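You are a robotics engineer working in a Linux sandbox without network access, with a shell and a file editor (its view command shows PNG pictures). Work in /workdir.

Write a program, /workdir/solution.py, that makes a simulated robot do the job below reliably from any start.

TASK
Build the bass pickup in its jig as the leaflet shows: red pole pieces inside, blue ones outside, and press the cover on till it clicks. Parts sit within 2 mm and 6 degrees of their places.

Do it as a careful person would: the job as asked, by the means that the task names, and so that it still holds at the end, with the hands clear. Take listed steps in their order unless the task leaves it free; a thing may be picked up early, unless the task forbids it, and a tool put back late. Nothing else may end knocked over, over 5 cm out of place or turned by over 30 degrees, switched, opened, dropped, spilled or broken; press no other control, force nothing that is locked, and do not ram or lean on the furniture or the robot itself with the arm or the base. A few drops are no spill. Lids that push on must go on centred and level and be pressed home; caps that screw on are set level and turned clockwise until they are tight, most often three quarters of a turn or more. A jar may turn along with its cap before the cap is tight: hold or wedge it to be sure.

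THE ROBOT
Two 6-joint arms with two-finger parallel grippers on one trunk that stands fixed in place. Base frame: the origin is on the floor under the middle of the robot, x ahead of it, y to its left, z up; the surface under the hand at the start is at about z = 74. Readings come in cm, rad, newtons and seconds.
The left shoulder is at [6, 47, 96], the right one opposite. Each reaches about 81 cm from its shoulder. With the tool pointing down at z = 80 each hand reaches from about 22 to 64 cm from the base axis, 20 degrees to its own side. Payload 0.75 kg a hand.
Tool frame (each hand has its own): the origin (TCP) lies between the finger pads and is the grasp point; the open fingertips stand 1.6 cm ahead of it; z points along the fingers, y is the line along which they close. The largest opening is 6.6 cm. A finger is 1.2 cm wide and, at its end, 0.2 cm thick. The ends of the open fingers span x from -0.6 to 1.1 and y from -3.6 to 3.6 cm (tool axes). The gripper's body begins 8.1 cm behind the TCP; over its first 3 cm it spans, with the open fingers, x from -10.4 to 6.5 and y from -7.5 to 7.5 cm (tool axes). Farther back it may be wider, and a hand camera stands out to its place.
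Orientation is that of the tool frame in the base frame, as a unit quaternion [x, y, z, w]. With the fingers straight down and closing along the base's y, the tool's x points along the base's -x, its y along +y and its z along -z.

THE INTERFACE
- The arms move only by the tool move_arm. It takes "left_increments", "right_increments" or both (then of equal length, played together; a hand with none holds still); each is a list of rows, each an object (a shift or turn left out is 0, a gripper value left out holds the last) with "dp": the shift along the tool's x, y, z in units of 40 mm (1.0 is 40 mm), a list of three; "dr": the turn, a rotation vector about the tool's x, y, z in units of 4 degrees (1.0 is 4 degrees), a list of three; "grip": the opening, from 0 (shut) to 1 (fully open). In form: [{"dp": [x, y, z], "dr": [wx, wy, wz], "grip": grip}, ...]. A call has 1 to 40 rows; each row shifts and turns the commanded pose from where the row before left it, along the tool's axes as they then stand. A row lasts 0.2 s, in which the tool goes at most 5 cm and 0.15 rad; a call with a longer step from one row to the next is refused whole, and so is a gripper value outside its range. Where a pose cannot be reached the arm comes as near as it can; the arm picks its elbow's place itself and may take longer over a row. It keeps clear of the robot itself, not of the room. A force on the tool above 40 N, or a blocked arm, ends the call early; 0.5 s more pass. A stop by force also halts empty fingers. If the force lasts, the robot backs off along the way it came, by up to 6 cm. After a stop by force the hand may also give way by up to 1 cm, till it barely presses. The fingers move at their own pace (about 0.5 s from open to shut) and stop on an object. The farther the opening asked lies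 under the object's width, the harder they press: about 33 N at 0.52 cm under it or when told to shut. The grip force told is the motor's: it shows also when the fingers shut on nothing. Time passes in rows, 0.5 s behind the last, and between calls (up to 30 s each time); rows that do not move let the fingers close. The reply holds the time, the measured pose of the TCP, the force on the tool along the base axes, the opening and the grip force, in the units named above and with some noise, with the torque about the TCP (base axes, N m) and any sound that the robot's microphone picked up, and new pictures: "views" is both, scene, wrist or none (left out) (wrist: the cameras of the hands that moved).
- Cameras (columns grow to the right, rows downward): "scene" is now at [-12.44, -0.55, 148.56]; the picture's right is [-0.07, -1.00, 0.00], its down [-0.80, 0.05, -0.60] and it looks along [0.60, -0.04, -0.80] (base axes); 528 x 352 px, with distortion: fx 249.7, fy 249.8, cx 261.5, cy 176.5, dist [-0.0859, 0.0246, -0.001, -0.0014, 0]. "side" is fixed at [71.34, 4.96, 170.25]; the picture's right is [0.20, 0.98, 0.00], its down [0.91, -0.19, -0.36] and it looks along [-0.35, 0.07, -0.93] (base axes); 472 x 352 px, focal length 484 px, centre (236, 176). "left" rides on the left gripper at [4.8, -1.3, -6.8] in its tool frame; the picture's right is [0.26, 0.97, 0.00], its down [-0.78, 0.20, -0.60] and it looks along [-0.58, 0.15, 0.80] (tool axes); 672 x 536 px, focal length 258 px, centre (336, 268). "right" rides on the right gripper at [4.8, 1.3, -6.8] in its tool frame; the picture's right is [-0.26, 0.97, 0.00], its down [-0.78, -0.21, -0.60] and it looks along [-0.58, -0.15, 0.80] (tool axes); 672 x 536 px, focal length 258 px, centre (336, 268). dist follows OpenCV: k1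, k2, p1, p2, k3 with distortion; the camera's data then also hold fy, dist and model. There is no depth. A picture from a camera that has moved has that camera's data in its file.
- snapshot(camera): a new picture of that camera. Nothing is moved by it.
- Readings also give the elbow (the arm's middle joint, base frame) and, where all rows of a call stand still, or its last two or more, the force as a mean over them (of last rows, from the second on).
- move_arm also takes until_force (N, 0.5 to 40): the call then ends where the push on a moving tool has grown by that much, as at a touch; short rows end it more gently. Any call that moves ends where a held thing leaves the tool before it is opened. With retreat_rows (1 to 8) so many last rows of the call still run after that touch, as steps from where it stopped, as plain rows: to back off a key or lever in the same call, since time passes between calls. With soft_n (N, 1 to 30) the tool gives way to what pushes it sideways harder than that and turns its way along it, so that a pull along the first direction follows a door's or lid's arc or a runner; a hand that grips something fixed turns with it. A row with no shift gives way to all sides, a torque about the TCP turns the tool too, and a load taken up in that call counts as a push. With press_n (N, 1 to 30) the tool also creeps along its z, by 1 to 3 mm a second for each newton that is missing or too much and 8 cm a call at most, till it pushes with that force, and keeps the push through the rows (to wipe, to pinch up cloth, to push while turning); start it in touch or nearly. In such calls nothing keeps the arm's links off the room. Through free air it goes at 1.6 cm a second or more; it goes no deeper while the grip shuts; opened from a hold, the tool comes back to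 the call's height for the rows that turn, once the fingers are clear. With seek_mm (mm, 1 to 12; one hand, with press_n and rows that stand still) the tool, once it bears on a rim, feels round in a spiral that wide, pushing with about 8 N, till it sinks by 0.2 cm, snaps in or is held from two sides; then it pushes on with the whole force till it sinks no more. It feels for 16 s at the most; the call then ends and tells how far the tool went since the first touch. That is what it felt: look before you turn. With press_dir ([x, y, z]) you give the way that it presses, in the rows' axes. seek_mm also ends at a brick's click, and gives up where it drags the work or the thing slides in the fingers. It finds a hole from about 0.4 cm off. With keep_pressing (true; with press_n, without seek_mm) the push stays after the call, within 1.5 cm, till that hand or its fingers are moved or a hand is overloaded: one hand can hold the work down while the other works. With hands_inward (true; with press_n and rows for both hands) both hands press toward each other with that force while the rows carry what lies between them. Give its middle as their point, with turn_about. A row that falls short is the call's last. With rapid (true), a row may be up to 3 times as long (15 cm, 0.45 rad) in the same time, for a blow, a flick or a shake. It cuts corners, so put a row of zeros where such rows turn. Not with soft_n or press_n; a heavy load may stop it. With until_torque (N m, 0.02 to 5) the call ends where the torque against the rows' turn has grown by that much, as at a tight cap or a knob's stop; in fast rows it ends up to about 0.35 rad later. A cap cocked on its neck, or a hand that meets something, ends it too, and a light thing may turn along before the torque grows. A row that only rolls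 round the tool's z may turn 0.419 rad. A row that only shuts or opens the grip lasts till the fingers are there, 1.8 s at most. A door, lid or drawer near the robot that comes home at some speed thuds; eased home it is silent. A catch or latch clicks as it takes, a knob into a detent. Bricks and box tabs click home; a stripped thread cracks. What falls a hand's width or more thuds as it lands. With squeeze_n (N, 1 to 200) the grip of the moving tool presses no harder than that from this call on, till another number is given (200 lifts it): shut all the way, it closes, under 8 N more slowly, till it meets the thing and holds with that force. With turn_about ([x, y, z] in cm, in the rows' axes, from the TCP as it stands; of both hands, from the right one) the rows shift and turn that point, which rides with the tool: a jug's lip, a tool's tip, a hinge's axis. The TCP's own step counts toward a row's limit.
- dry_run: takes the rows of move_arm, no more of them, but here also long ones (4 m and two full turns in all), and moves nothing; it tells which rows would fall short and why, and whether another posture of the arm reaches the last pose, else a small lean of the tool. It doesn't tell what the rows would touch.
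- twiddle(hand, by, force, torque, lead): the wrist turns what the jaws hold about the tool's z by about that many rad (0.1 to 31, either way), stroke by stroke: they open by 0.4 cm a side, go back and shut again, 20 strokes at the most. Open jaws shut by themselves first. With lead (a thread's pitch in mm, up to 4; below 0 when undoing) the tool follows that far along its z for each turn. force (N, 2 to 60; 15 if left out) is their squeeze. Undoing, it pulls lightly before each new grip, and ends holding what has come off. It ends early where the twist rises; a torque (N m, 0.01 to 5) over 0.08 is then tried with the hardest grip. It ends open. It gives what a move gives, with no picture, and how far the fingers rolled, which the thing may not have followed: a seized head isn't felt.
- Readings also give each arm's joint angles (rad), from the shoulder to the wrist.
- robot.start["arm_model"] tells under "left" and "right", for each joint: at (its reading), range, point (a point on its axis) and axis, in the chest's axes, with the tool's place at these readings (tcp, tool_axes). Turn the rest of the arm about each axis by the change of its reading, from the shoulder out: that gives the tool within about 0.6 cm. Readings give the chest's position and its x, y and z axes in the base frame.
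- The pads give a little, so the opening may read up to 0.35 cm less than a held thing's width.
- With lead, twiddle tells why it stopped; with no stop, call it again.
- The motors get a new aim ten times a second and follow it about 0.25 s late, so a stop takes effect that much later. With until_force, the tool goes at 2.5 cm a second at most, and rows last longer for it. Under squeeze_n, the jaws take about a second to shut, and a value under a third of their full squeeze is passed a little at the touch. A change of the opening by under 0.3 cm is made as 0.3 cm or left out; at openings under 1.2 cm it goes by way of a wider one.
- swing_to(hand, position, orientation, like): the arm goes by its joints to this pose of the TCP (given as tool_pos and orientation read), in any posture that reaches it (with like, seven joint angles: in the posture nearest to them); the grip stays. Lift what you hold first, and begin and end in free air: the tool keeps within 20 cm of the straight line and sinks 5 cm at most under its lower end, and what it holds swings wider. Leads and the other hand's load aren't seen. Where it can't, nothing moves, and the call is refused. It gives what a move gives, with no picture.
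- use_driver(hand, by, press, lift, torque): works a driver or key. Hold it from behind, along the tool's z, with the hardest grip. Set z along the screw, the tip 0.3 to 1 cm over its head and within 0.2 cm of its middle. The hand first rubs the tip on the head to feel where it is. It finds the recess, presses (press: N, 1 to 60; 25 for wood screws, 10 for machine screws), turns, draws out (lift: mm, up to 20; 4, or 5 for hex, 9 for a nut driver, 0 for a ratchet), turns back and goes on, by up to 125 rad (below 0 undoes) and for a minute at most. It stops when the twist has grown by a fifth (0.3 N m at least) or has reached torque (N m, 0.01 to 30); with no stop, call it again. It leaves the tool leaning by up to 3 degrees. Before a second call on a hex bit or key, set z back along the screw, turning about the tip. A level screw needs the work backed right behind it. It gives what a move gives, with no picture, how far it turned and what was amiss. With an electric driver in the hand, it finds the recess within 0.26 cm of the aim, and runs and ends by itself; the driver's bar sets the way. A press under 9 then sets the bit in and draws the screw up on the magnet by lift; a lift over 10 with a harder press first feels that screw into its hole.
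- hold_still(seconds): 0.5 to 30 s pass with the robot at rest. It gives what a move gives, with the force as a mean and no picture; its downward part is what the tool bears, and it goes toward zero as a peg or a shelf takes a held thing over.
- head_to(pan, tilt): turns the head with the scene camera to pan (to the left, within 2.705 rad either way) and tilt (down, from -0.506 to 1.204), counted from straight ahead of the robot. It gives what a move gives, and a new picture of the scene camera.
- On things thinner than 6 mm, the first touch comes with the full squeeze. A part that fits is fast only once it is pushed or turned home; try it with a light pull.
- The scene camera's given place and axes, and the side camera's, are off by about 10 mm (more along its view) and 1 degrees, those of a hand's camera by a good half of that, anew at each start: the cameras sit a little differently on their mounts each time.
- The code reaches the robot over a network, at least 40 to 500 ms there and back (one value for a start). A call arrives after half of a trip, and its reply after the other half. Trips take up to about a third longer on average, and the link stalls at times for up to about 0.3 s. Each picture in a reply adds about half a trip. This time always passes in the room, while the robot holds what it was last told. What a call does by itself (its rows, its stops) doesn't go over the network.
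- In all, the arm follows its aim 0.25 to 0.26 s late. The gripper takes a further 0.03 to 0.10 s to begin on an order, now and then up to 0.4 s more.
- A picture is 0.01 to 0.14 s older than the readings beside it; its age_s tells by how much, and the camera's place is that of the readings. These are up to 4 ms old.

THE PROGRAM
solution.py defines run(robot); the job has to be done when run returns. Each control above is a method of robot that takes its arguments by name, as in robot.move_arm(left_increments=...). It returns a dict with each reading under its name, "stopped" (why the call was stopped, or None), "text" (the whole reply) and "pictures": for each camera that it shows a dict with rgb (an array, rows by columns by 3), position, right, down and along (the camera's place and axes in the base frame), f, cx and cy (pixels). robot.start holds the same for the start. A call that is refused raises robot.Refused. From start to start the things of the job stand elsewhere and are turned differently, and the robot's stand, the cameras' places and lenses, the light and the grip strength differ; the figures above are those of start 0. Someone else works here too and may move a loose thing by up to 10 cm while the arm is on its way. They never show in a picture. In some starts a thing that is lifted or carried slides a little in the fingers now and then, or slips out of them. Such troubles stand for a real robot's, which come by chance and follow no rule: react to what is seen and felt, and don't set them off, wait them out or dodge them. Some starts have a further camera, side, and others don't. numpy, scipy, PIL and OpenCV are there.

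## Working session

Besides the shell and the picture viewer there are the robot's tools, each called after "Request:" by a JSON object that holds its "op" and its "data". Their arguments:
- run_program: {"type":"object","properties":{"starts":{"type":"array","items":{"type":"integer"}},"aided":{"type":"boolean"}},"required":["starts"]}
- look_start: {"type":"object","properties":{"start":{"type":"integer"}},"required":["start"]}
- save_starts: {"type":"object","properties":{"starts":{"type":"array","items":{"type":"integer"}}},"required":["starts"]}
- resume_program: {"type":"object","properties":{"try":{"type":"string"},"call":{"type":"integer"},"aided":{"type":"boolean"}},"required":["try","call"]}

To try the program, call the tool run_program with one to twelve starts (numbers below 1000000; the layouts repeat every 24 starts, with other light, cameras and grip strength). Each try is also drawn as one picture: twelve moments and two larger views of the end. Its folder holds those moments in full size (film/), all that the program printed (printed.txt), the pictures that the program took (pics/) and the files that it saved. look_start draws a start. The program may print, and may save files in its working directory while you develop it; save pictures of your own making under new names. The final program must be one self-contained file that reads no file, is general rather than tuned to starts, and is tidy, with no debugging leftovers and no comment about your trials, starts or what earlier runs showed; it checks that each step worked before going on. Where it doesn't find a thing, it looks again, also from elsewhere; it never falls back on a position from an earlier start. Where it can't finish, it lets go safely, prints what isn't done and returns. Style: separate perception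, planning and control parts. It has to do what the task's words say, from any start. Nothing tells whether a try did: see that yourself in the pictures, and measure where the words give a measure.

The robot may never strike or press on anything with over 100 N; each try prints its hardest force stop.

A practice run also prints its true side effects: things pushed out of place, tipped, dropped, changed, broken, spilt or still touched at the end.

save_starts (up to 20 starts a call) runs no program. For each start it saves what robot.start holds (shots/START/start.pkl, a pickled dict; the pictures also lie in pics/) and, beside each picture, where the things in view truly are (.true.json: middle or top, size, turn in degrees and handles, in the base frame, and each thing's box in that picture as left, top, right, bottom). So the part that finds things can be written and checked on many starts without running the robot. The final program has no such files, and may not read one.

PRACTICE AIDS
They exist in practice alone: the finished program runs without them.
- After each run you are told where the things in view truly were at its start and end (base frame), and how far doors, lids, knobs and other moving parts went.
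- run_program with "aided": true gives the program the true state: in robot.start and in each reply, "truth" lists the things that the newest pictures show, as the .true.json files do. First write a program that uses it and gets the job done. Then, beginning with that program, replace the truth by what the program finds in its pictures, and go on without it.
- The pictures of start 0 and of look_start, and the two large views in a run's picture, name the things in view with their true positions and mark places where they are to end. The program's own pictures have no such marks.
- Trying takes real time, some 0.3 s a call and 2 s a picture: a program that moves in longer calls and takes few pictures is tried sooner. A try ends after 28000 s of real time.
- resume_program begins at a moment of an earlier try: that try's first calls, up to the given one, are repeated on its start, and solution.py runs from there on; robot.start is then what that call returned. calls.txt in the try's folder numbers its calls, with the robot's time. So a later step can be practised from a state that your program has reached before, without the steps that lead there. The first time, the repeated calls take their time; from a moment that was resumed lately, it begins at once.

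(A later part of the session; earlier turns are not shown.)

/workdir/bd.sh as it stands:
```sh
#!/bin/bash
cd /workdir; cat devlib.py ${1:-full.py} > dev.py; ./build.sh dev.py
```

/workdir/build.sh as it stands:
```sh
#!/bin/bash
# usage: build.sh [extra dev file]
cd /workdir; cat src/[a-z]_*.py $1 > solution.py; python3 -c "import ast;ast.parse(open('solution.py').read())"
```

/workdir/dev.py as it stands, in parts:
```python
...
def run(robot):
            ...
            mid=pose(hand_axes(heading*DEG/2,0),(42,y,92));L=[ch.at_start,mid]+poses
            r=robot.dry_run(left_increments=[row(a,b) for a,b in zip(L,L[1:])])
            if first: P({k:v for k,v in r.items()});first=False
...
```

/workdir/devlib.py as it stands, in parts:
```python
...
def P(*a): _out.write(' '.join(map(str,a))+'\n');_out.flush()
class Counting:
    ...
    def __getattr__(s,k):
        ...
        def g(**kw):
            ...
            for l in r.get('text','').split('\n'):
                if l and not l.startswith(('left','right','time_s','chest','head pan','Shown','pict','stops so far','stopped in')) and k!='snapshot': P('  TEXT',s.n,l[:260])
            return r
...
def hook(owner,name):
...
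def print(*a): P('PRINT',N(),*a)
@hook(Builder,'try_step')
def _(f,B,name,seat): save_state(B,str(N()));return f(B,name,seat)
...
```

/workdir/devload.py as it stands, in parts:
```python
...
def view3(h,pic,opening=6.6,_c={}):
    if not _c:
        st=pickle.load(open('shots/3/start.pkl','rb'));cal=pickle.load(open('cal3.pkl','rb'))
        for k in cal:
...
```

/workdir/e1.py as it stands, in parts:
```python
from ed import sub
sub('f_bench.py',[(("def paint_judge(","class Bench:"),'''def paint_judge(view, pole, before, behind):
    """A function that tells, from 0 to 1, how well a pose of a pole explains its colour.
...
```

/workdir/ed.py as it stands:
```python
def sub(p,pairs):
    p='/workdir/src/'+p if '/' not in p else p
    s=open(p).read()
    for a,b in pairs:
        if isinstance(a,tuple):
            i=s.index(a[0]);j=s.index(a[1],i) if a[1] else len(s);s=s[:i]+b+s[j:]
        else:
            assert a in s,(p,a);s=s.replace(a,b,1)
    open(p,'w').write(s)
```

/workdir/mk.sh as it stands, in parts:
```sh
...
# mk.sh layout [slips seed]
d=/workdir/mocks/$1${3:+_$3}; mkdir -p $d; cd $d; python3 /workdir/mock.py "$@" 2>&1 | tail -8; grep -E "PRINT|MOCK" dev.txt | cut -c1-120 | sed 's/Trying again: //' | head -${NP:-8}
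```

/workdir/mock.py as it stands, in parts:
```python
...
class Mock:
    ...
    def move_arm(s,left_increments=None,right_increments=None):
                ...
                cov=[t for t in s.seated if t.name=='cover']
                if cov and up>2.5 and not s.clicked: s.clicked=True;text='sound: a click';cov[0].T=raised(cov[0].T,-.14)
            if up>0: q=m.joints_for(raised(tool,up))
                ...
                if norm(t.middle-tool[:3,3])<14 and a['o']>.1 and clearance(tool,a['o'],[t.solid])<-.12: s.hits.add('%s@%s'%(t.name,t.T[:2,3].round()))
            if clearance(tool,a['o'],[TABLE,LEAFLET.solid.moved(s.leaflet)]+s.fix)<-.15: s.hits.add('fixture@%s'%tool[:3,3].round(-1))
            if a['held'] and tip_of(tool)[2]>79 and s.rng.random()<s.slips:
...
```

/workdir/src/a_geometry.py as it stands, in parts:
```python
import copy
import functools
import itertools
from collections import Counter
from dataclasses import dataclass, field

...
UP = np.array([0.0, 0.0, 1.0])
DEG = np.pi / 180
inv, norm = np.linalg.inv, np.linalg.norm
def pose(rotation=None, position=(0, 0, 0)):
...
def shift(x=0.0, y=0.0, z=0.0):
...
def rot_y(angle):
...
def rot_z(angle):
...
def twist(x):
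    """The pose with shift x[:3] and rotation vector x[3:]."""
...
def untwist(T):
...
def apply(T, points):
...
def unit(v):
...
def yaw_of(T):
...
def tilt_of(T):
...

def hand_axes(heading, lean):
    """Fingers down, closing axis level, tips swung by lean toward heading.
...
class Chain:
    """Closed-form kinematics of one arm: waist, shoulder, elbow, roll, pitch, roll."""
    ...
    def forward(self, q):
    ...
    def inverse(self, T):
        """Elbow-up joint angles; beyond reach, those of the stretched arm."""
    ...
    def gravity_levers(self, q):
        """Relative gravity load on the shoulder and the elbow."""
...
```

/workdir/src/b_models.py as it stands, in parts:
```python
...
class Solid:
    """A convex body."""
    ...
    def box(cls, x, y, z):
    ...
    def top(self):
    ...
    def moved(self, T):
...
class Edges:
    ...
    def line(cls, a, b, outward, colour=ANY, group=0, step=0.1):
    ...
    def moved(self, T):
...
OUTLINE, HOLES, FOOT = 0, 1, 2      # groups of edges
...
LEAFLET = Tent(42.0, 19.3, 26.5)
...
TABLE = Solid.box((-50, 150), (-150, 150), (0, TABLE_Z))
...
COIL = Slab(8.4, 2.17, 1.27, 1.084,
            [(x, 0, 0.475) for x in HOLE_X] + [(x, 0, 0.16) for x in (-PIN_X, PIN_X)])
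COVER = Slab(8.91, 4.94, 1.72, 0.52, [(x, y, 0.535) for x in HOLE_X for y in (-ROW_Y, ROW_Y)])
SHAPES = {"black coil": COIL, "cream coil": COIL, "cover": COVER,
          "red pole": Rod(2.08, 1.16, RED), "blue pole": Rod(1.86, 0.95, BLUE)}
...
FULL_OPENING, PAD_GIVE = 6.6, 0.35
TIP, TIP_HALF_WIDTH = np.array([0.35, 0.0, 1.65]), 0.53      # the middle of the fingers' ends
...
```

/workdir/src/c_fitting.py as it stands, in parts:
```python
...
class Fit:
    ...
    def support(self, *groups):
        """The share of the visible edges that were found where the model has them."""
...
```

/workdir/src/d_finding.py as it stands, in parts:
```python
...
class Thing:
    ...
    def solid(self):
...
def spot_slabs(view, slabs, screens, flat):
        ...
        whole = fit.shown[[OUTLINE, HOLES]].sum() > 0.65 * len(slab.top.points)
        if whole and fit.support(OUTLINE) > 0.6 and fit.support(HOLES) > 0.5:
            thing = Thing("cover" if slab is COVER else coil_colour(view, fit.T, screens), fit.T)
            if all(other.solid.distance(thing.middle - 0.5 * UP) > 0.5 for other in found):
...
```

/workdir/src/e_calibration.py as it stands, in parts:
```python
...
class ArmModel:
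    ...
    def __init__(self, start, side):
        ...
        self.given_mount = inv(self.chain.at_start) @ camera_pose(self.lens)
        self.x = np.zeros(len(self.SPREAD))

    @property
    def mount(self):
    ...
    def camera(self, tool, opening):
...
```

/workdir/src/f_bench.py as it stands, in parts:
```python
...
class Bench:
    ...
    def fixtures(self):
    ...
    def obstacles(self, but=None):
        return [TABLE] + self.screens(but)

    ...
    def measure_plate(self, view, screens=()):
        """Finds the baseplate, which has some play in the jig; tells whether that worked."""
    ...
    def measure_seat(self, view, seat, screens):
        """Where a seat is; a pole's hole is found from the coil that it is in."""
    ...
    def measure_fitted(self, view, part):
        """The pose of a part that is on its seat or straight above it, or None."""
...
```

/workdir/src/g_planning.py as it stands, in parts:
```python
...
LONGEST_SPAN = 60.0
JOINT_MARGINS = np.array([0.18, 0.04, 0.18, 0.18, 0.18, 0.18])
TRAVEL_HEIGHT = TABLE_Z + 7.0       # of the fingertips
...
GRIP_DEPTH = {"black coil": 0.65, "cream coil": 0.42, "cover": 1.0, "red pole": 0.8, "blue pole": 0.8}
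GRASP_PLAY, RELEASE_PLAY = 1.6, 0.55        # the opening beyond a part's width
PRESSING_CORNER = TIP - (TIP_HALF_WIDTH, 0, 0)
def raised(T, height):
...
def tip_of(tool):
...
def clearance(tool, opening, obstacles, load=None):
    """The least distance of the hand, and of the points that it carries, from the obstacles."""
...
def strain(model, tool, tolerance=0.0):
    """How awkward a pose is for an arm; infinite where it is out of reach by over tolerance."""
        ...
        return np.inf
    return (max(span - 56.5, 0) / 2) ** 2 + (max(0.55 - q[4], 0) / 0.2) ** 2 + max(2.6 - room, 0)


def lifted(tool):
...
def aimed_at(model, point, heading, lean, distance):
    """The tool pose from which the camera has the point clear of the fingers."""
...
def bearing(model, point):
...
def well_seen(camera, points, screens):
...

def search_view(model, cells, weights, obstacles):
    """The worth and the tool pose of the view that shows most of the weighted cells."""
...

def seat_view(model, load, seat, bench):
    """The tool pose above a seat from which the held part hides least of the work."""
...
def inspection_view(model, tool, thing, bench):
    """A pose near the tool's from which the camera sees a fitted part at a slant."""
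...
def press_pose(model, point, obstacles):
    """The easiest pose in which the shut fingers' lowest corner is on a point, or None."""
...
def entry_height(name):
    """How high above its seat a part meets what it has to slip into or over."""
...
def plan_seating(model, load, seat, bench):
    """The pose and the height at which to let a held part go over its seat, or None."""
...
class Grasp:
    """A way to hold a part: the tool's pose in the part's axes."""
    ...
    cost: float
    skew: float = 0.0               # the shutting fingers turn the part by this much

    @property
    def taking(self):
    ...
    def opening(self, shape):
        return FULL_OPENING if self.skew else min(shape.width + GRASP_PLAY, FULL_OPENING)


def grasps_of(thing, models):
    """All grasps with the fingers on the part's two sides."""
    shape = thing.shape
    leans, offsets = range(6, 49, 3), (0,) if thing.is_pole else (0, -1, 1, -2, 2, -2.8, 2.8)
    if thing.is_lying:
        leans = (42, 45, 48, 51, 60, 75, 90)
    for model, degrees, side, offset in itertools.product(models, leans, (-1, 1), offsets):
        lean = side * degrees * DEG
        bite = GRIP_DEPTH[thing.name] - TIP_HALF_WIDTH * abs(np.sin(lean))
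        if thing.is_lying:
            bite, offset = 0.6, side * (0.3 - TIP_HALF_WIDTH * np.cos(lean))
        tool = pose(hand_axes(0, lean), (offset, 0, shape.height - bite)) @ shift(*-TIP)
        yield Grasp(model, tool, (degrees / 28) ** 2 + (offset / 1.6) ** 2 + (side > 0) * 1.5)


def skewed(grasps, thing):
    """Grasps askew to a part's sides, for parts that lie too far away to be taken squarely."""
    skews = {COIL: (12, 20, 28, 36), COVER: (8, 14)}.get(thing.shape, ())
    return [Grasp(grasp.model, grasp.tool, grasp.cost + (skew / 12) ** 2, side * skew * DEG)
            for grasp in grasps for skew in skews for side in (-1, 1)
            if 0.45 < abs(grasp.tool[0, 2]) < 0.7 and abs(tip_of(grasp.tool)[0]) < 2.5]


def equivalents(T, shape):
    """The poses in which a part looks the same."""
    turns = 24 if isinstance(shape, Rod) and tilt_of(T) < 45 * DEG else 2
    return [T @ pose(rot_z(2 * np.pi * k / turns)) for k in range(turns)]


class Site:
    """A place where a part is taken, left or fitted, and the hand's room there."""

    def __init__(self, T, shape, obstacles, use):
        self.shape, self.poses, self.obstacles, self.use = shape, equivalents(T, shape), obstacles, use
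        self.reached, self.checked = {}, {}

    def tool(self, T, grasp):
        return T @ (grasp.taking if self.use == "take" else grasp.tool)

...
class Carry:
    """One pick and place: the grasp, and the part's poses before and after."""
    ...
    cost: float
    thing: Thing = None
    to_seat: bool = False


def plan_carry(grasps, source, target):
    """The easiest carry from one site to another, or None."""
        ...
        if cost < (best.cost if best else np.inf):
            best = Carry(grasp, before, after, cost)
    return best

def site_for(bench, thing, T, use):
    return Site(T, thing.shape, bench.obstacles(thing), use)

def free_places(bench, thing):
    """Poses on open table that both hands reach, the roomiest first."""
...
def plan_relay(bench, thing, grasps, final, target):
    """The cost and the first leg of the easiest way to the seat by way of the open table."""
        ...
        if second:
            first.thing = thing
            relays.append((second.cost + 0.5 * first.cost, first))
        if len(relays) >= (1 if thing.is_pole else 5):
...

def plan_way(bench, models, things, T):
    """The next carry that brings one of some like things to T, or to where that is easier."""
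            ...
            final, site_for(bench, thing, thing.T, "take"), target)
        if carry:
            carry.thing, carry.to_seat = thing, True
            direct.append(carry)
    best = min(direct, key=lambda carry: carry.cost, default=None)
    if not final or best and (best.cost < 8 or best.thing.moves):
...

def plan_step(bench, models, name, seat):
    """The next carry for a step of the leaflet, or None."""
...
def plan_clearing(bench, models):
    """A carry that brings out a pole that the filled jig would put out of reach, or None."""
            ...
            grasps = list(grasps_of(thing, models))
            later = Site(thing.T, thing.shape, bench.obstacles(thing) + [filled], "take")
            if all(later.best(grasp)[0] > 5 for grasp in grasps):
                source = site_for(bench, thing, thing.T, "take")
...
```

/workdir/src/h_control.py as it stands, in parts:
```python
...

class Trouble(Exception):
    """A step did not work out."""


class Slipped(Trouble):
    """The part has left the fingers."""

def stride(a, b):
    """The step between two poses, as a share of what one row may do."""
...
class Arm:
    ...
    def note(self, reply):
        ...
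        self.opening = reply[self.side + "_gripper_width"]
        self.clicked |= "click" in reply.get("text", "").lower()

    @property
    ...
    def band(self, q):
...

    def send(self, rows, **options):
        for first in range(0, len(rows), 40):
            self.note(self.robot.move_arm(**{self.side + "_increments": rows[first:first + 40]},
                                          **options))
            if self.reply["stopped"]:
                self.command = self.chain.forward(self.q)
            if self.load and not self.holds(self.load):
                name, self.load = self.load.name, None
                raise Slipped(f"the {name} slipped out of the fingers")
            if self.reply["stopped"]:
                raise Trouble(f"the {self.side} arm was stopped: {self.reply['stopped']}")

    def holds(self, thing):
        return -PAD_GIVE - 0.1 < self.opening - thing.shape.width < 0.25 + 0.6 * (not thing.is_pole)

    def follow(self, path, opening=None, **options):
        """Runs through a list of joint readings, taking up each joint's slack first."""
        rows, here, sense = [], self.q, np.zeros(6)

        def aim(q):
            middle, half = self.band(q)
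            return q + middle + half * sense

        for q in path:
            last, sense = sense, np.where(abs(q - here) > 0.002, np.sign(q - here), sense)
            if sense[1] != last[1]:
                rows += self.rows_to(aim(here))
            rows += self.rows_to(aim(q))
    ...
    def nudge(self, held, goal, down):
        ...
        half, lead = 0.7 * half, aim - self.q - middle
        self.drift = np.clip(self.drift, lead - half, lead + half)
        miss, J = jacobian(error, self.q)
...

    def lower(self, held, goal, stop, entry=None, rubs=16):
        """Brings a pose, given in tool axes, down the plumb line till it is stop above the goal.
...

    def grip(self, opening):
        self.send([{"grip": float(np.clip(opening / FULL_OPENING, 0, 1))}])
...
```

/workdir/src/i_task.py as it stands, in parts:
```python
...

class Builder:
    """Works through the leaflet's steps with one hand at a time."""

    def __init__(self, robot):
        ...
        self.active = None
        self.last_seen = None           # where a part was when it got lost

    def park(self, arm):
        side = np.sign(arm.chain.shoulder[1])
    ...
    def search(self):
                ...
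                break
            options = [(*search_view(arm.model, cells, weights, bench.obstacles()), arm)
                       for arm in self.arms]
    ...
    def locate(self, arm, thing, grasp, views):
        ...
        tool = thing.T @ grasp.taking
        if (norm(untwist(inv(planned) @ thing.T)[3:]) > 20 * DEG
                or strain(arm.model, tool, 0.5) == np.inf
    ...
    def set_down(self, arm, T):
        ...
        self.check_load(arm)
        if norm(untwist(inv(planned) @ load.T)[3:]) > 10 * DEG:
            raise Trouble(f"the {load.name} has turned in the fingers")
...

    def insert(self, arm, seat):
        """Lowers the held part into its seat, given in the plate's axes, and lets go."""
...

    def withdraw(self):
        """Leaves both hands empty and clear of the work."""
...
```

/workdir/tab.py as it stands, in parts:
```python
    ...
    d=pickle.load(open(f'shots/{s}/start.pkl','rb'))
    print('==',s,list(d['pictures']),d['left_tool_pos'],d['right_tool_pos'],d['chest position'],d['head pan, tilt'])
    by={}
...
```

```bash
cd /workdir
python3 - <<'E'
from ed import sub
sub('a_geometry.py',[("from dataclasses import dataclass, field","from dataclasses import dataclass, field, replace")])
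sub('b_models.py',[("JIG = [","ROBOT_BASE = Solid.box((-50, 19.0), (-150, 150), (0, 84.5))\nJIG = [")])
sub('f_bench.py',[("return [TABLE] + self.screens(but)","return [TABLE, ROBOT_BASE] + self.screens(but)")])
sub('d_finding.py',[("""        if whole and fit.support(OUTLINE) > 0.6 and fit.support(HOLES) > 0.5:
""","""        facing = unit(apply(inv(fit.T), view.eye))[2] > 0.35 and tilt_of(fit.T) < 40 * DEG
        if whole and facing and fit.support(OUTLINE) > 0.6 and fit.support(HOLES) > 0.5:
""")])
sub('e_calibration.py',[("""        self.x = np.zeros(len(self.SPREAD))
""","""        self.x = np.zeros(len(self.SPREAD))
        self.shunned = []               # tool poses at which the present step went wrong
""")])
sub('g_planning.py',[("0.18, 0.04, 0.18","0.18, 0.025, 0.18"),
("GRASP_PLAY, RELEASE_PLAY = 1.6, 0.55        # the opening beyond a part's width","GRASP_PLAY, TIGHT_PLAY, RELEASE_PLAY = 1.6, 0.75, 0.55      # the opening beyond a part's width\nCAUGHT = 0.38                       # a part that is this far in its seat can only go on down"),
("""    return (max(span - 56.5, 0) / 2) ** 2 + (max(0.55 - q[4], 0) / 0.2) ** 2 + max(2.6 - room, 0)
""","""    mishaps = sum(np.exp(-norm(untwist(inv(T) @ tool) / (9, 9, 9, 0.2, 0.2, 0.3)) ** 2)
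                  for T in model.shunned)
    return ((max(span - 56.5, 0) / 2) ** 2 + (max(0.55 - q[4], 0) / 0.2) ** 2
            + max(2.6 - room, 0) + 2.5 * mishaps)
"""),
(("def search_view","def seat_view"),'''def search_view(model, cells, weights, bench, random):
    """The worth and the tool pose of the view that shows most of the weighted cells."""
    options, leaflet = [], bench.fixtures()[:1]
    for cell in random.choice(cells, 14, p=weights / weights.sum()):
        for turn, lean in itertools.product(range(-150, 151, 60), (-40, -25, 5, 20)):
            tool = aimed_at(model, cell, bearing(model, cell) + turn * DEG, lean * DEG, 24)
            if strain(model, tool) < 3 and tip_of(tool)[2] > TRAVEL_HEIGHT + 2:
                seen = well_seen(model.camera(tool, FULL_OPENING), cells, leaflet)
                options.append((weights[seen].sum(), tool))
    for worth, tool in sorted(options, key=lambda option: -option[0]):
        if clearance(tool, FULL_OPENING, bench.obstacles()) > 3:
            return worth, tool
    return 0, None


'''),
("""    skew: float = 0.0               # the shutting fingers turn the part by this much
""","""    skew: float = 0.0               # the shutting fingers turn the part by this much
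    play: float = GRASP_PLAY
"""),
("min(shape.width + GRASP_PLAY, FULL_OPENING)","min(shape.width + self.play, FULL_OPENING)"),
(("def grasps_of","def equivalents"),'''def grasps_of(thing, models):
    """All grasps with the fingers on the part's two sides."""
    shape = thing.shape
    if thing.is_lying:
        yield from lying_grasps(shape, models, (42, 45, 48, 51), (0.6,))
        return
    offsets = (0,) if thing.is_pole else (0, -1, 1, -2, 2, -2.8, 2.8)
    for model, degrees, side, offset in itertools.product(models, range(6, 55, 3), (-1, 1), offsets):
        lean = side * degrees * DEG
        bite = GRIP_DEPTH[thing.name] - TIP_HALF_WIDTH * abs(np.sin(lean))
        tool = pose(hand_axes(0, lean), (offset, 0, shape.height - bite)) @ shift(*-TIP)
        yield Grasp(model, tool, (degrees / 28) ** 2 + (offset / 1.6) ** 2 + (side > 0) * 1.5)


def lying_grasps(rod, models, angles, bites):
    """Grasps of a lying pole, at these angles to its axis and this far from its top."""
    for model, degrees, side, bite in itertools.product(models, angles, (-1, 1), bites):
        lean = side * degrees * DEG
        offset = side * (0.3 - TIP_HALF_WIDTH * abs(np.cos(lean)))
        tool = pose(hand_axes(0, lean), (offset, 0, rod.height - bite)) @ shift(*-TIP)
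        yield Grasp(model, tool, ((degrees - 90) / 28) ** 2 + (bite - 0.9) ** 2 + (side > 0) * 1.5)


def skewed(grasps, thing):
    """Grasps askew to a part's sides, for parts that lie too far away to be taken squarely."""
    skews = {COIL: (12, 20, 28, 36), COVER: (8, 14)}.get(thing.shape, ())
    return [replace(grasp, cost=grasp.cost + (skew / 12) ** 2, skew=side * skew * DEG)
            for grasp in grasps for skew in skews for side in (-1, 1)
            if 0.45 < abs(grasp.tool[0, 2]) < 0.7 and abs(tip_of(grasp.tool)[0]) < 2.5]


def tightened(grasps):
    """The same grasps with the fingers barely open, for parts that have close neighbours."""
    return [replace(grasp, play=TIGHT_PLAY) for grasp in grasps]


'''),
(("def plan_way","def plan_step"),'''def plan_laying(bench, models, thing):
    """A carry that lays a lying pole on the open table, where it can then be stood up."""
    rod, source = thing.shape, site_for(bench, thing, thing.T, "take")
    wide = list(lying_grasps(rod, models, range(45, 136, 15), (0.9, 0.5, 1.3, 0.2, 1.6)))
    grasps = ([grasp for grasp in wide if source.best(grasp)[0] < np.inf]
              or [grasp for grasp in tightened(wide) if source.best(grasp)[0] < np.inf])
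    raising = list(grasps_of(thing, models))
    for T in free_places(bench, thing) if grasps else ():
        upright, options = site_for(bench, thing, T, "leave"), []
        for yaw in range(0, 360, 30):
            lying = T @ pose(rot_z(yaw * DEG) @ rot_y(np.pi / 2), rod.radius * UP)
            place = site_for(bench, thing, lying @ shift(z=-rod.height / 2), "leave")
            first = plan_carry(grasps, source, place)
            second = first and plan_carry(raising, place, upright)
            if second:
                options.append((first.cost + second.cost, first))
        if options:
            return min(options, key=lambda option: option[0])[1]
    return None


def plan_way(bench, models, things, T):
    """The next carry that brings one of some like things to T, or to where that is easier."""
    name = things[0].name
    target = Site(T, SHAPES[name], bench.obstacles(things[0] if len(things) == 1 else None), "fit")
    final = [grasp for grasp in grasps_of(Thing(name, T), models)
             if grasp.tool[0, 2] < 0 and target.options(grasp)]
    direct = [plan_carry(final, site_for(bench, thing, thing.T, "take"), target)
              for thing in things if tilt_of(thing.T) < 25 * DEG]
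    best = min(filter(None, direct), key=lambda carry: carry.cost, default=None)
    if not final or best and (best.cost < 8 or best.thing.moves):
        return best
    for thing in sorted(things, key=lambda thing: thing.moves):
        grasps = list(grasps_of(thing, models))
        cost, carry = plan_relay(bench, thing, grasps, final, target)
        for others in (skewed(grasps, thing), tightened(grasps)):
            if not carry and not best:
                cost, carry = plan_relay(bench, thing, others, final, target)
        if not carry and not best and thing.is_lying:
            carry = plan_laying(bench, models, thing)
        if carry and (best is None or cost < best.cost):
            return carry
    return best


'''),
(("class Site:","    def tool(self"),'''class Site:
    """A place where a thing is taken, left or fitted, and the hand's room there."""

    def __init__(self, bench, thing, T, use):
        self.thing, self.shape, self.use = thing, thing.shape, use
        self.poses, self.obstacles = equivalents(T, thing.shape), bench.obstacles(thing)
        self.reached, self.checked = {}, {}

'''),
("""    thing: Thing = None
    to_seat: bool = False
""","""    thing: Thing
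    to_seat: bool
"""),
("best = Carry(grasp, before, after, cost)","best = Carry(grasp, before, after, cost, source.thing, target.use == \"fit\")"),
(("def site_for","def free_places"),""),
("            first.thing = thing\n",""),
("    target = Site(T, SHAPES[name], bench.obstacles(things[0] if len(things) == 1 else None), \"fit\")\n","    target = Site(bench, things[0] if len(things) == 1 else Thing(name, T), T, \"fit\")\n"),
("""            later = Site(thing.T, thing.shape, bench.obstacles(thing) + [filled], "take")
""","""            later = Site(bench, thing, thing.T, "take")
            later.obstacles.append(filled)
"""),
("""                    if carry:
                        carry.thing = thing
                        return carry
""","""                    if carry:
                        return carry
"""),
])
s=open('src/g_planning.py').read().replace('site_for(','Site(');open('src/g_planning.py','w').write(s)

sub('h_control.py',[
("""        self.clicked |= "click" in reply.get("text", "").lower()
""","""        self.force = norm(reply[self.side + "_contact_force"])
        self.clicked |= bool(re.search("heard:.*(snap|click)", reply.get("text", "")))
"""),
(("    def send(self","    def holds"),'''    def send(self, rows, **options):
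        for first in range(0, len(rows), 40):
            self.note(self.robot.move_arm(**{self.side + "_increments": rows[first:first + 40]},
                                          **options))
            stopped, short = self.reply["stopped"], "hand out of reach" in self.reply["text"]
            if stopped:
                self.command = self.chain.forward(self.q)
            elif short:
                self.reset_command()
            if self.load and not self.holds(self.load):
                name, self.load = self.load.name, None
                raise Slipped(f"the {name} slipped out of the fingers")
            if stopped or short:
                raise Trouble(stopped or f"the {self.side} hand fell short of its aim")

    def reset_command(self):
        """A row that falls short leaves the command at an unknown pose; a swing sets it anew."""
        self.command = self.chain.forward(self.q)
        T = raised(self.command, 1.5)
        with contextlib.suppress(self.robot.Refused):
            self.note(self.robot.swing_to(
                hand=self.side, position=T[:3, 3].tolist(),
                orientation=Rotation.from_matrix(T[:3, :3]).as_quat().tolist(),
                like=self.reply[self.side + "_joint angles"]))
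            self.command = T

'''),
("""        self.drift = np.clip(""","""        if abs(lead).max() > 0.08:
            raise Trouble(f"the {self.side} hand is held up")
        self.drift = np.clip("""),
(("    def lower(self","    def grip"),'''    def lower(self, held, goal, stop, entry=None, rubs=12):
        """Brings a pose, given in tool axes, down the plumb line till it is stop above the goal.

        Where it is held up at the entry, it is rubbed lightly round the line.
        Gives the height that it got to.
        """
        heights, rub = [], 0
        for _ in range(30 + rubs):
            miss = (self.tool @ held - goal)[:3, 3]
            heights.append(miss[2])
            above = miss[2] - (stop if entry is None else entry)
            stalled = len(heights) > 3 and heights[-4] - miss[2] < 0.1
            if miss[2] < stop + 0.05 or rub >= rubs:
                break
            if above < -CAUGHT and stalled:
                rub += 4
                self.nudge(held, goal, 0.3)
            elif above < 0.25 and (stalled or rub and above > -0.25):
                rub += 1
                reach, angle = 0.03 * np.sqrt(rub) * (entry is not None), 2.4 * rub
                self.nudge(held, shift(reach * np.cos(angle), reach * np.sin(angle)) @ goal,
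                           0.25 + 0.01 * rub)
            elif above < -0.25 or above < 0.5 and norm(miss[:2]) < (0.1 if entry is None else 0.05):
                self.push(-np.clip(miss[2] - stop, 0.08, 0.14) * UP)
            else:
                self.nudge(held, goal, np.clip(0.22 * above, 0.08, 0.4) + 0.15 * stalled)
        return heights[-1]

    @property
    def inward(self):
        return unit((self.chain.shoulder - self.tool[:3, 3]) * (1, 1, 0))

    def bear_down(self, depth):
        """Presses on what the fingers touch till it clicks, or the command is depth beyond it.

        The loaded arm gives way upward and outward, so the command goes down and inward.
        """
        way, steps = 0.6 * (0.3 * self.inward - UP), 0
        while steps * 0.6 < depth and not self.clicked and self.force < HARDEST_PRESS:
            self.push(way, 0.2)
            steps += 1
        self.push(-steps * way, 0.6)

'''),
('''

class Trouble(''','''
HARDEST_PRESS = 31.0        # N; one more step stays under the robot's force stop


class Trouble('''),
])
sub('a_geometry.py',[("import copy\n","import contextlib\nimport copy\n"),("import itertools\n","import itertools\nimport re\n")])
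sub('i_task.py',[
("""        self.last_seen = None           # where a part was when it got lost
""","""        self.last_seen = None           # where a part was when it got lost
        self.random = np.random.default_rng(0)
"""),
("search_view(arm.model, cells, weights, bench.obstacles())","search_view(arm.model, cells, weights, bench, self.random)"),
(("    def insert(self","    def withdraw"),'''    def looks_caught(self, arm, goal, in_doubt):
        """Whether the picture, too, has the held part in its seat."""
        if not self.check_load(arm)[1]:
            return in_doubt
        T = arm.tool @ arm.load.T
        x, y, height = (T - goal)[:3, 3]
        return (np.hypot(x, y) < 0.45 and tilt_of(T) < 15 * DEG
                and height < entry_height(arm.load.name) - 0.1)

    def insert(self, arm, seat):
        """Lowers the held part into its seat, given in the plate's axes, and lets go."""
        bench, load, entry = self.bench, arm.load, entry_height(arm.load.name)
        taken = load.T
        for attempt, (inward, aside) in enumerate(AIMS):
            tool = seat_view(arm.model, load, bench.plate @ seat, bench)
            if attempt:
                arm.slide(raised(arm.tool, 2.4), 0.4)
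                arm.slide(tool)
            else:
                arm.travel(tool, bench.obstacles())
            view, seen = self.check_load(arm)
            screens = [load.solid.moved(view.tool)]
            bench.measure_plate(view, screens)
            seating = plan_seating(arm.model, load, bench.measure_seat(view, seat, screens), bench)
            if not seen or seating is None or turn_between(taken, load.T) > 15 * DEG:
                raise Trouble(f"the {load.name} sits badly in the fingers")
            goal, stop = seating
            goal = shift(*inward * arm.inward + aside * np.cross(UP, arm.inward)) @ goal
            arm.approach(raised(goal, entry + 1.1) @ inv(load.T))
            if (arm.lower(load.T, goal, stop, entry) < max(stop + 0.1, entry - CAUGHT)
                    and self.looks_caught(arm, goal, attempt > 0 or not load.is_pole)):
                self.let_go(arm, RELEASE_PLAY)
                return
            if turn_between(taken, load.T) > 15 * DEG:
                break
        raise Trouble(f"the {load.name} does not go in")

    def press(self, arm, thing, along, depth):
        """Presses on a part's top with the shut fingers."""
        bench, point = self.bench, apply(thing.T, (along, 0, thing.shape.height))
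        obstacles = [solid for solid in bench.obstacles() if solid.top > point[2] - 0.1]
        tool = press_pose(arm.model, point, obstacles)
        if tool is not None:
            arm.travel(lifted(tool), bench.obstacles(), 0.0)
            arm.approach(raised(tool, 1.2))
            contact = pose(None, point)
            arm.lower(inv(tool) @ contact, contact, 0.0, rubs=1)
            arm.bear_down(depth)
            arm.slide(lifted(arm.tool))

    def inspect(self, arm, part, tool):
        """A part that was put on its seat as it is seen there, and how high it sits."""
        bench, thing = self.bench, part.moved(self.bench.plate)
        arm.travel(inspection_view(arm.model, tool, thing, bench), bench.obstacles(), FULL_OPENING)
        view = arm.look()
        bench.measure_plate(view, [thing.solid])
        T = bench.measure_fitted(view, part)
        if T is None:
            return None, np.inf
        ends = np.outer((-0.3, 0.3), (part.shape.length, 0, 0))
        return Thing(part.name, T), apply(T, ends)[:, 2].max() - bench.plate[2, 3]

    def bring_home(self, arm, part, tool):
        """Checks a part that was put on its seat, and presses it if need be; tells if it is home."""
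        snaps = part.name == "cover"
        for low_enough, press in COVER_PRESSES if snaps else LIGHT_PRESSES:
            if snaps and arm.clicked:
                return True
            thing, height = self.inspect(arm, part, tool)
            if height < low_enough:
                return True
            if press is None or height > entry_height(part.name) - 0.25:
                self.bench.loose += [thing] if thing else []
                return False
            self.press(arm, thing, *press)

    def move_part(self, name, seat):
        """One pick and place toward a step; gives the tool's pose at the seat if it ended there."""
        bench = self.bench
        self.free_hand()
        self.search()
        models = [arm.model for arm in self.arms]
        carry = (not bench.fitted and plan_clearing(bench, models)
                 or plan_step(bench, models, name, seat))
        if carry is None:
            bench.loose = [thing for thing in bench.loose if thing.name != name]
            raise Missing(f"no {name} is in reach")
        arm = next(arm for arm in self.arms if arm.model is carry.grasp.model)
        self.use(arm)
        self.take(arm, carry)
        if not carry.to_seat:
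            self.set_down(arm, carry.target)
            return None
        arm.clicked = False
        try:
            self.insert(arm, pose(rot_z(yaw_of(inv(bench.plate) @ carry.target)), seat[:3, 3]))
        except Trouble:
            if arm.load or norm((arm.tool - bench.plate @ seat)[:2, 3]) > 4:
                raise
        return carry.target @ carry.grasp.tool

    def do_step(self, name, seat):
        """Fits one part, trying again after every mishap."""
        part, tool, patience = Thing(name, seat), None, 14
        for arm in self.arms:
            arm.model.shunned = []
        while patience > 0:
            patience -= 1
            try:
                tool = self.move_part(name, seat) if tool is None else tool
                if tool is not None:
                    if self.bring_home(self.active, part, tool):
                        self.bench.fitted.append(part)
                        return
                    tool, self.last_seen = None, self.bench.plate[:3, 3]
                    print(f"Trying again: the {name} is not on its seat.")
            except Trouble as trouble:
                print(f"Trying again: {trouble}.")
                if isinstance(trouble, Missing):
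                    patience -= 3
                elif isinstance(trouble, Slipped):
                    self.last_seen = tip_of(self.active.tool)
                else:
                    self.active.model.shunned.append(self.active.tool)
        raise Trouble(f"the {name} could not be fitted")

'''),
('''

class Builder:''','''
# Where a part is aimed, attempt by attempt: toward the shoulder and to the side of its seat.
AIMS = ((0, 0), (0.04, 0), (0.1, 0), (0.05, 0.07), (0.05, -0.07))

# Look by look: the height under which a part counts as home, and else where along it and how
# deep it is pressed. The cover is home when it clicks; only the last look goes by its height.
LIGHT_PRESSES = ((0.27, (0, 0.6)), (0.34, (0, 1.8)), (0.41, None))
COVER_PRESSES = ((-np.inf, (0, 5)), (-np.inf, (1.9, 6)), (-np.inf, (-1.9, 6)), (0.02, None))


class Builder:'''),
("norm(untwist(inv(planned) @ thing.T)[3:]) > 20 * DEG","turn_between(planned, thing.T) > 20 * DEG"),
("norm(untwist(inv(planned) @ load.T)[3:]) > 10 * DEG","turn_between(planned, load.T) > 10 * DEG"),
])
sub('a_geometry.py',[("def hand_axes(","def turn_between(a, b):\n    return norm(untwist(inv(a) @ b)[3:])\n\n\ndef hand_axes(")])
sub('h_control.py',[("def stride(",'class Missing(Trouble):\n    """No part of the kind that is needed was found in reach."""\n\n\ndef stride(')])
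sub('/workdir/devlib.py',[("@hook(Builder,'try_step')","@hook(Builder,'move_part')"),
("if l and not l.startswith(('left','right','time_s',","if 'out of reach' in l or l and not l.startswith(('hardest','left','right','time_s',")])
sub('/workdir/mock.py',[("text='sound: a click'","text='heard: snap'"),("[TABLE,LEAFLET","[TABLE,Solid.box((-50,17),(-99,99),(0,83)),LEAFLET")])
E
cat > exp7.py <<'E'
def run(robot):
    robot=Counting(robot);a=Arm(robot,'left');CUR['B']=type('B',(),dict(arms=[a]))
    def lead(tag): P(tag,'lead',((a.chain.inverse(a.command)-a.q-a.band(a.q)[0])*1000).round().astype(int),'half',(a.band(a.q)[1]*1000).round().astype(int),tip_of(a.tool),'t',a.reply['time_s'])
    for y in (25,15):
        a.travel(pose(hand_axes(0,30*DEG),(34,y,82))@shift(*-TIP),[TABLE]);lead('there')
        try: a.slide(pose(hand_axes(0,45*DEG),(20,y,80))@shift(*-TIP))
        except Trouble as t: P(t)
        lead('short');P(a.reply['text'][-400:])
        a.send([{'dp':[0,0,0]}]);lead('zero')
        for d in ((4,0,4),(0,3,-2),(0,-3,2),(3,0,-3)): a.slide(shift(*d)@a.tool);lead(str(d))
E
./bd.sh exp7.py; grep -n "site_for" *.py | grep -v "^solution\|^dev.py" | head; (python3 an.py $(seq 0 11) > o1.txt 2>&1 &  python3 an.py $(seq 12 23) > o2.txt 2>&1; wait); cat o1.txt o2.txt
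```

```text
0 [ 52.00  10.00] 
1 [ 52.00  10.00] 
2 [ 52.00  10.00] 
   blue pole tilt 0 q1 0.44 0.97 [ 33.30  27.90] True L lean -6 skew 0 off 0.0 cost 2.7 span 35.9 56.8 4s
   blue pole tilt 0 q1 1.02 0.95 [ 56.10  25.50] True L lean -6 skew 0 off 0.0 cost 2.6 span 57.0 56.2 4s
3 [ 52.00   0.00] 
   red pole tilt 0 q1 1.11 1.11 [ 58.30   6.00] True L lean -27 skew 0 off 0.0 cost 3.1 span 57.9 58.7 1s
4 [ 52.00   5.00] 
5 [ 52.00   0.00] 
   cover tilt 0 q1 0.64 1.14 [ 53.60 -24.20] True R lean -24 skew 0 off 1.0 cost 3.6 span 43.0 59.0 0s
6 [ 52.00  10.00] 
7 [ 52.00  10.00] 
   cream coil tilt 0 q1 1.18 0.92 [ 61.50  12.70] False L lean -39 skew 28 off 2.0 cost 10.7 span 58.4 52.1 3s
8 [ 52.00   5.00] 
   cream coil tilt 0 q1 0.65 1.11 [ 52.60 -21.50] True R lean -45 skew 0 off 1.0 cost 7.0 span 38.0 57.3 0s
   cover tilt 0 q1 1.08 1.13 [ 39.40   5.70] True L lean -12 skew 0 off 0.0 cost 2.4 span 57.9 59.1 0s
9 [ 52.00   0.00] 
   black coil tilt 0 q1 0.62 1.13 [ 54.20 -23.40] True R lean -27 skew 0 off 2.0 cost 6.3 span 41.8 58.7 0s
10 [ 52.00   0.00] 
   cream coil tilt 0 q1 1.12 0.97 [ 62.10 -20.50] False R lean -27 skew -12 off 0.0 cost 2.6 span 58.1 54.8 4s
11 [ 52.00  10.00] 
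12 [ 52.00   0.00] 
13 [ 52.00   0.00] 
   red pole tilt 0 q1 0.81 1.11 [ 57.10  17.90] True L lean -27 skew 0 off 0.0 cost 2.6 span 49.9 58.7 1s
14 [ 52.00   0.00] 
15 [ 57.00   5.00] 
   blue pole tilt 0 q1 1.17 0.88 [ 64.30   3.20] False L lean 48 skew 0 off 0.0 cost 6.1 span 57.7 49.4 1s
   black coil tilt 0 q1 1.14 1.02 [ 66.80  18.80] False L lean -36 skew 20 off 1.0 cost 5.2 span 57.7 55.0 1s
16 [ 52.00   0.00] 
17 [ 52.00   0.00] 
   blue pole tilt 0 q1 0.76 0.86 [ 47.72  26.07] False L lean -45 skew 0 off 0.1 cost 6.2 span 43.8 48.5 2s
   cover tilt 0 q1 1.07 1.15 [ 45.40 -21.40] True R lean -27 skew 0 off 0.0 cost 2.6 span 57.2 59.0 0s
18 [ 52.00  10.00] 
   black coil tilt 0 q1 1.11 0.92 [ 55.80 -12.30] False R lean -27 skew -12 off 0.0 cost 2.3 span 57.7 53.2 1s
19 [ 52.00   0.00] 
20 [ 57.00   0.00] 
   black coil tilt 6 q1 1.04 1.18 [36.00 -6.00] True L lean -45 skew 0 off 2.0 cost 6.3 span 54.5 58.6 1s
   cream coil tilt 0 q1 0.80 1.15 [36.00 -6.00] True R lean -42 skew 0 off 2.0 cost 7.7 span 46.9 58.4 0s
   cover tilt 0 q1 0.75 1.19 [ 38.00   0.00] True L lean -45 skew 0 off 2.8 cost 8.2 span 43.4 58.6 0s
21 [ 52.00   0.00] 
22 [ 52.00   0.00] 
23 [ 52.00   0.00] 
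```

Request:
{"op": "run_program", "data": {"starts": [3], "aided": true}}

```text
start 3: the program ran to its end; ended at 40 s after 16 calls; force stops 0; side effects: none; picture: runs/027_start3/film.png
truly, at the start (base frame, cm): cream coil middle [44.7, -16.5, 74.6], turned -69.0 degrees; black coil middle [61.7, -23.7, 74.6], turned 93.0 degrees; tall red pole piece middle [36.4, 21.7, 75.0], turned -14.0 degrees; tall red pole piece middle [58.3, 6.0, 75.0], turned 82.0 degrees; tall red pole piece middle [44.3, 5.3, 75.0], turned -106.0 degrees; tall red pole piece middle [37.0, -7.7, 75.0], turned 54.0 degrees; short blue pole piece middle [44.1, 21.8, 74.9], turned 113.0 degrees; short blue pole piece middle [42.9, 17.9, 74.9], turned 32.0 degrees; short blue pole piece middle [60.0, 16.0, 74.9], turned -95.0 degrees; short blue pole piece middle [49.2, 29.8, 74.9], turned -15.0 degrees; pickup cover middle [40.0, -31.0, 74.9], turned -114.0 degrees; pickup baseplate middle [52.0, 0.0, 76.0], turned -90.0 degrees; pickup leaflet middle [76.9, 6.2, 87.3], turned -99.0 degrees
truly, at the end (base frame, cm): cream coil middle [44.7, -16.5, 74.6], turned -69.0 degrees; black coil middle [61.7, -23.7, 74.6], turned 93.0 degrees; tall red pole piece middle [36.4, 21.7, 75.0], turned -14.0 degrees; tall red pole piece middle [58.3, 6.0, 75.0], turned 82.0 degrees; tall red pole piece middle [44.3, 5.3, 75.0], turned -106.0 degrees; tall red pole piece middle [37.0, -7.7, 75.0], turned 54.0 degrees; short blue pole piece middle [44.1, 21.8, 74.9], turned 113.0 degrees; short blue pole piece middle [42.9, 17.9, 74.9], turned 32.0 degrees; short blue pole piece middle [60.0, 16.0, 74.9], turned -95.0 degrees; short blue pole piece middle [49.2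, 29.8, 74.9], turned -15.0 degrees; pickup cover middle [40.0, -31.0, 74.9], turned -114.0 degrees; pickup baseplate middle [52.0, 0.0, 76.0], turned -90.0 degrees
```

```bash
cd /workdir && cut -c1-300 runs/027_start3/dev.txt; cat runs/027_start3/calls.txt | cut -c1-150
```

```text
there lead [ -8  -9  -3 -12   7   9] half [ 3 11  6  2  3  2] [33.98 25.18 81.90] t 2.9
  TEXT 2 left hand out of reach, approached as far as the arm can: row 20 (row 20: the arm would meet the robot's body; short by 0.6 cm and 0.017 rad)
the left hand fell short of its aim
short lead [ -1 -24  -7   0   7  -2] half [ 3 10  6  2  3  2] [24.54 25.66 81.32] t 8.6
entation: [-0.002, 1.0, -0.006, -0.003]
right_contact_force: [-0.3, 0.4, -1.2]
right_torque: [0.05, -0.09, -0.04]
right_gripper_width: 6.59
right_finger_force: 0.1
right_joint angles: [0.908, 0.283, 0.0, 1.33, -0.002, 1.545, 0.904]
right_elbow: [14.68, -35.89, 123.08]
chest position: [-0.01, 0.02, 96.0]
chest axes: [[1.0, 0.0, 0.0], [0.0, 1.0, 0.0], [0.0, 0.0, 1.0]]
head pan, tilt: [-0.192, 0.808]
zero lead [ -1 -24  -7   2   6  -1] half [ 3 10  6  2  3  2] [24.53 25.67 81.33] t 9.6
(4, 0, 4) lead [  1 -25 -13   2   4  -1] half [ 3 10  6  2  3  2] [28.33 26.10 84.69] t 12.7
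(0, 3, -2) lead [  1 -11  -1  -5  -1   8] half [3 9 6 2 3 2] [28.14 29.57 82.06] t 15.2
(0, -3, 2) lead [ -2 -22 -14   0   8   5] half [ 3 10  6  2  3  2] [27.88 26.90 83.53] t 17.7
(3, 0, -3) lead [  0  -8 -11   0   2  -1] half [ 3 10  6  2  3  2] [30.65 27.33 79.86] t 20.5
there lead [ -1  -7 -10  -4   3  11] half [ 3 12  6  2  3  2] [33.75 15.35 81.10] t 23.0
  TEXT 10 left hand out of reach, approached as far as the arm can: row 16 (row 16: the arm would meet the robot's body; short by 0.3 cm and 0.0 rad)
the left hand fell short of its aim
short lead [  1 -27  -5  -3   4   3] half [ 3 12  6  2  3  2] [25.66 15.93 80.44] t 27.9
ht_orientation: [-0.002, 1.0, -0.006, -0.004]
right_contact_force: [0.1, -0.1, 0.9]
right_torque: [0.0, 0.0, 0.0]
right_gripper_width: 6.59
right_finger_force: 0.0
right_joint angles: [0.908, 0.283, 0.0, 1.33, -0.002, 1.545, 0.904]
right_elbow: [14.68, -35.89, 123.08]
chest position: [-0.01, 0.02, 96.0]
chest axes: [[1.0, 0.0, 0.0], [0.0, 1.0, 0.0], [0.0, 0.0, 1.0]]
head pan, tilt: [-0.192, 0.808]
zero lead [  1 -25  -7  -3   5   6] half [ 3 12  6  2  3  2] [25.65 15.93 80.47] t 28.9
(4, 0, 4) lead [  2 -25 -15   5   5   1] half [ 3 12  6  2  3  2] [29.42 16.42 83.72] t 32.0
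(0, 3, -2) lead [  1 -19   0   7   4  -4] half [ 3 11  6  2  3  2] [29.25 19.72 81.25] t 34.5
(0, -3, 2) lead [ -3  -6 -17  -4   8   6] half [ 3 12  6  2  3  2] [29.08 17.11 82.77] t 36.9
(3, 0, -3) lead [  2  -3 -13   0  -1   6] half [ 3 12  6  2  3  2] [31.91 17.60 79.05] t 39.6
1 2.9 s move_arm
2 7.6 s move_arm
3 8.6 s swing_to
4 9.6 s move_arm
5 12.7 s move_arm
6 15.2 s move_arm
7 17.7 s move_arm
8 20.5 s move_arm
9 23.0 s move_arm
10 26.9 s move_arm
11 27.9 s swing_to
12 28.9 s move_arm
13 32.0 s move_arm
14 34.5 s move_arm
15 36.9 s move_arm
16 39.6 s move_arm
```

```bash
cd /workdir && python3 - <<'E'
from devload import *
st=pickle.load(open('shots/3/start.pkl','rb'));ch=Chain(st,'left');cmd=ch.at_start
for n,k,kw,r in pickle.load(open('runs/027_start3/log.pkl','rb')):
    T=pose(Rotation.from_quat(r['left_orientation']).as_matrix(),r['left_tool_pos']);q=ch.inverse(T)
    if k=='swing_to': cmd=T;print(r['text'][:100].replace('\n','|'),[l for l in r['text'].split('\n') if 'comm' in l])
    else:
        for row in kw['left_increments']: cmd=cmd@twist(np.r_[np.array(row.get('dp',[0,0,0]))*4,np.array(row.get('dr',[0,0,0]))*4*DEG])
    lever=ch.gravity_levers(q)[0]
    print(n,k,((ch.inverse(cmd)-q)*1000-np.array([0,16-30*lever,2,0,-2,0])).round())
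E
python3 - <<'E'
import sys;sys.path.insert(0,'/workdir')
from ed import sub
sub('h_control.py',[(("            if stopped:\n","            if self.load and not"),'''            if short and not stopped:
                self.swing_up()
            if stopped or short:
                self.command = self.chain.forward(self.q)
'''),(("    def reset_command","    def holds"),'''    def swing_up(self):
        """A row that falls short leaves the command unknown; after a swing it is the reading."""
        T = raised(self.chain.forward(self.q), 1.5)
        with contextlib.suppress(self.robot.Refused):
            self.note(self.robot.swing_to(
                hand=self.side, position=T[:3, 3].tolist(),
                orientation=Rotation.from_matrix(T[:3, :3]).as_quat().tolist(),
                like=self.reply[self.side + "_joint angles"]))

''')])
E
cat mk.sh mall.sh
```

```text
#!/bin/bash
# mk.sh layout [slips seed]
d=/workdir/mocks/$1${3:+_$3}; mkdir -p $d; cd $d; python3 /workdir/mock.py "$@" 2>&1 | tail -8; grep -E "PRINT|MOCK" dev.txt | cut -c1-120 | sed 's/Trying again: //' | head -${NP:-8}
#!/bin/bash
# mall.sh "slips seed" layouts...
cd /workdir; A=$1; shift
printf '%s\n' "$@" | NP=${NP:-4} xargs -P2 -I{} sh -c "timeout ${TO:-120} ./mk.sh {} $A > mocks/out_{}.txt"; for i in "$@"; do grep -v "is built\|^added" mocks/out_$i.txt | cut -c1-200; [ -s mocks/out_$i.txt ] || echo $i TIMEOUT; doneTraceback (most recent call last):
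  File "<stdin>", line 3, in <module>
FileNotFoundError: [Errno 2] No such file or directory: 'runs/027_start3/log.pkl'
```

```bash
cd /workdir && ./bd.sh exp7.py
```

```text
(no output)
```

Request:
{"op": "run_program", "data": {"starts": [3]}}

```text
start 3: the program ran to its end; ended at 41 s after 16 calls; force stops 0; side effects: none; picture: runs/028_start3/film.png
truly, at the start (base frame, cm): cream coil middle [44.7, -16.5, 74.6], turned -69.0 degrees; black coil middle [61.7, -23.7, 74.6], turned 93.0 degrees; tall red pole piece middle [36.4, 21.7, 75.0], turned -14.0 degrees; tall red pole piece middle [58.3, 6.0, 75.0], turned 82.0 degrees; tall red pole piece middle [44.3, 5.3, 75.0], turned -106.0 degrees; tall red pole piece middle [37.0, -7.7, 75.0], turned 54.0 degrees; short blue pole piece middle [44.1, 21.8, 74.9], turned 113.0 degrees; short blue pole piece middle [42.9, 17.9, 74.9], turned 32.0 degrees; short blue pole piece middle [60.0, 16.0, 74.9], turned -95.0 degrees; short blue pole piece middle [49.2, 29.8, 74.9], turned -15.0 degrees; pickup cover middle [40.0, -31.0, 74.9], turned -114.0 degrees; pickup baseplate middle [52.0, 0.0, 76.0], turned -90.0 degrees; pickup leaflet middle [76.9, 6.2, 87.3], turned -99.0 degrees
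truly, at the end (base frame, cm): cream coil middle [44.7, -16.5, 74.6], turned -69.0 degrees; black coil middle [61.7, -23.7, 74.6], turned 93.0 degrees; tall red pole piece middle [36.4, 21.7, 75.0], turned -14.0 degrees; tall red pole piece middle [58.3, 6.0, 75.0], turned 82.0 degrees; tall red pole piece middle [44.3, 5.3, 75.0], turned -106.0 degrees; tall red pole piece middle [37.0, -7.7, 75.0], turned 54.0 degrees; short blue pole piece middle [44.1, 21.8, 74.9], turned 113.0 degrees; short blue pole piece middle [42.9, 17.9, 74.9], turned 32.0 degrees; short blue pole piece middle [60.0, 16.0, 74.9], turned -95.0 degrees; short blue pole piece middle [49.2, 29.8, 74.9], turned -15.0 degrees; pickup cover middle [40.0, -31.0, 74.9], turned -114.0 degrees; pickup baseplate middle [52.0, 0.0, 76.0], turned -90.0 degrees
```

```bash
cd /workdir && grep lead runs/028_start3/dev.txt | cut -c1-200; ./bd.sh; TO=280 ./mall.sh "" 15 20 17 7
```

```text
there lead [ -9 -10  -1  -4   3   2] half [ 3 11  6  2  3  2] [33.99 25.25 81.90] t 2.9
short lead [ 0 -5 -2  0  2  0] half [ 3 10  6  2  3  2] [24.58 25.57 81.35] t 8.7
zero lead [ 0 -5 -2  2  1  0] half [ 3 10  6  2  3  2] [24.58 25.58 81.37] t 9.6
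(4, 0, 4) lead [  0  -3 -11   6   0  -2] half [ 3 10  6  2  3  2] [28.52 25.79 85.41] t 12.7
(0, 3, -2) lead [ 0 10  5 12  3 -2] half [3 9 6 2 3 2] [28.41 28.88 83.28] t 15.2
(0, -3, 2) lead [ 1 -1 -9  1  4  5] half [ 3 10  6  2  3  2] [28.29 25.82 85.43] t 17.8
(3, 0, -3) lead [ 8  9 -7 10 -3 -1] half [ 3 10  6  2  3  2] [31.10 25.78 82.33] t 20.5
there lead [ 1 14 -7  1  3  9] half [ 3 12  6  2  3  2] [33.92 15.02 82.01] t 22.8
short lead [ 0  0 -2  0  2  0] half [ 3 12  6  2  3  2] [23.28 15.27 81.12] t 28.9
zero lead [ 0 -1 -1  3 -1 -1] half [ 3 12  6  2  3  2] [23.27 15.29 81.13] t 29.9
(4, 0, 4) lead [ 4  0 -8 16 -2 -9] half [ 3 12  6  2  3  2] [27.07 15.39 85.36] t 33.0
(0, 3, -2) lead [ 4  1  2  8  0 -4] half [ 3 11  6  2  3  2] [26.95 18.40 83.59] t 35.5
(0, -3, 2) lead [  1  22 -14   7   1  -1] half [ 3 12  6  2  3  2] [26.71 15.62 85.72] t 38.0
(3, 0, -3) lead [  2  22  -9  21  -4 -17] half [ 3 12  6  2  3  2] [29.54 15.80 82.87] t 40.8
15 seated 11 click True t 927 cpu 54 hits []
20 seated 11 click True t 897 cpu 50 hits []
17 seated 11 click True t 835 cpu 52 hits []
7 seated 11 click True t 769 cpu 52 hits []
```

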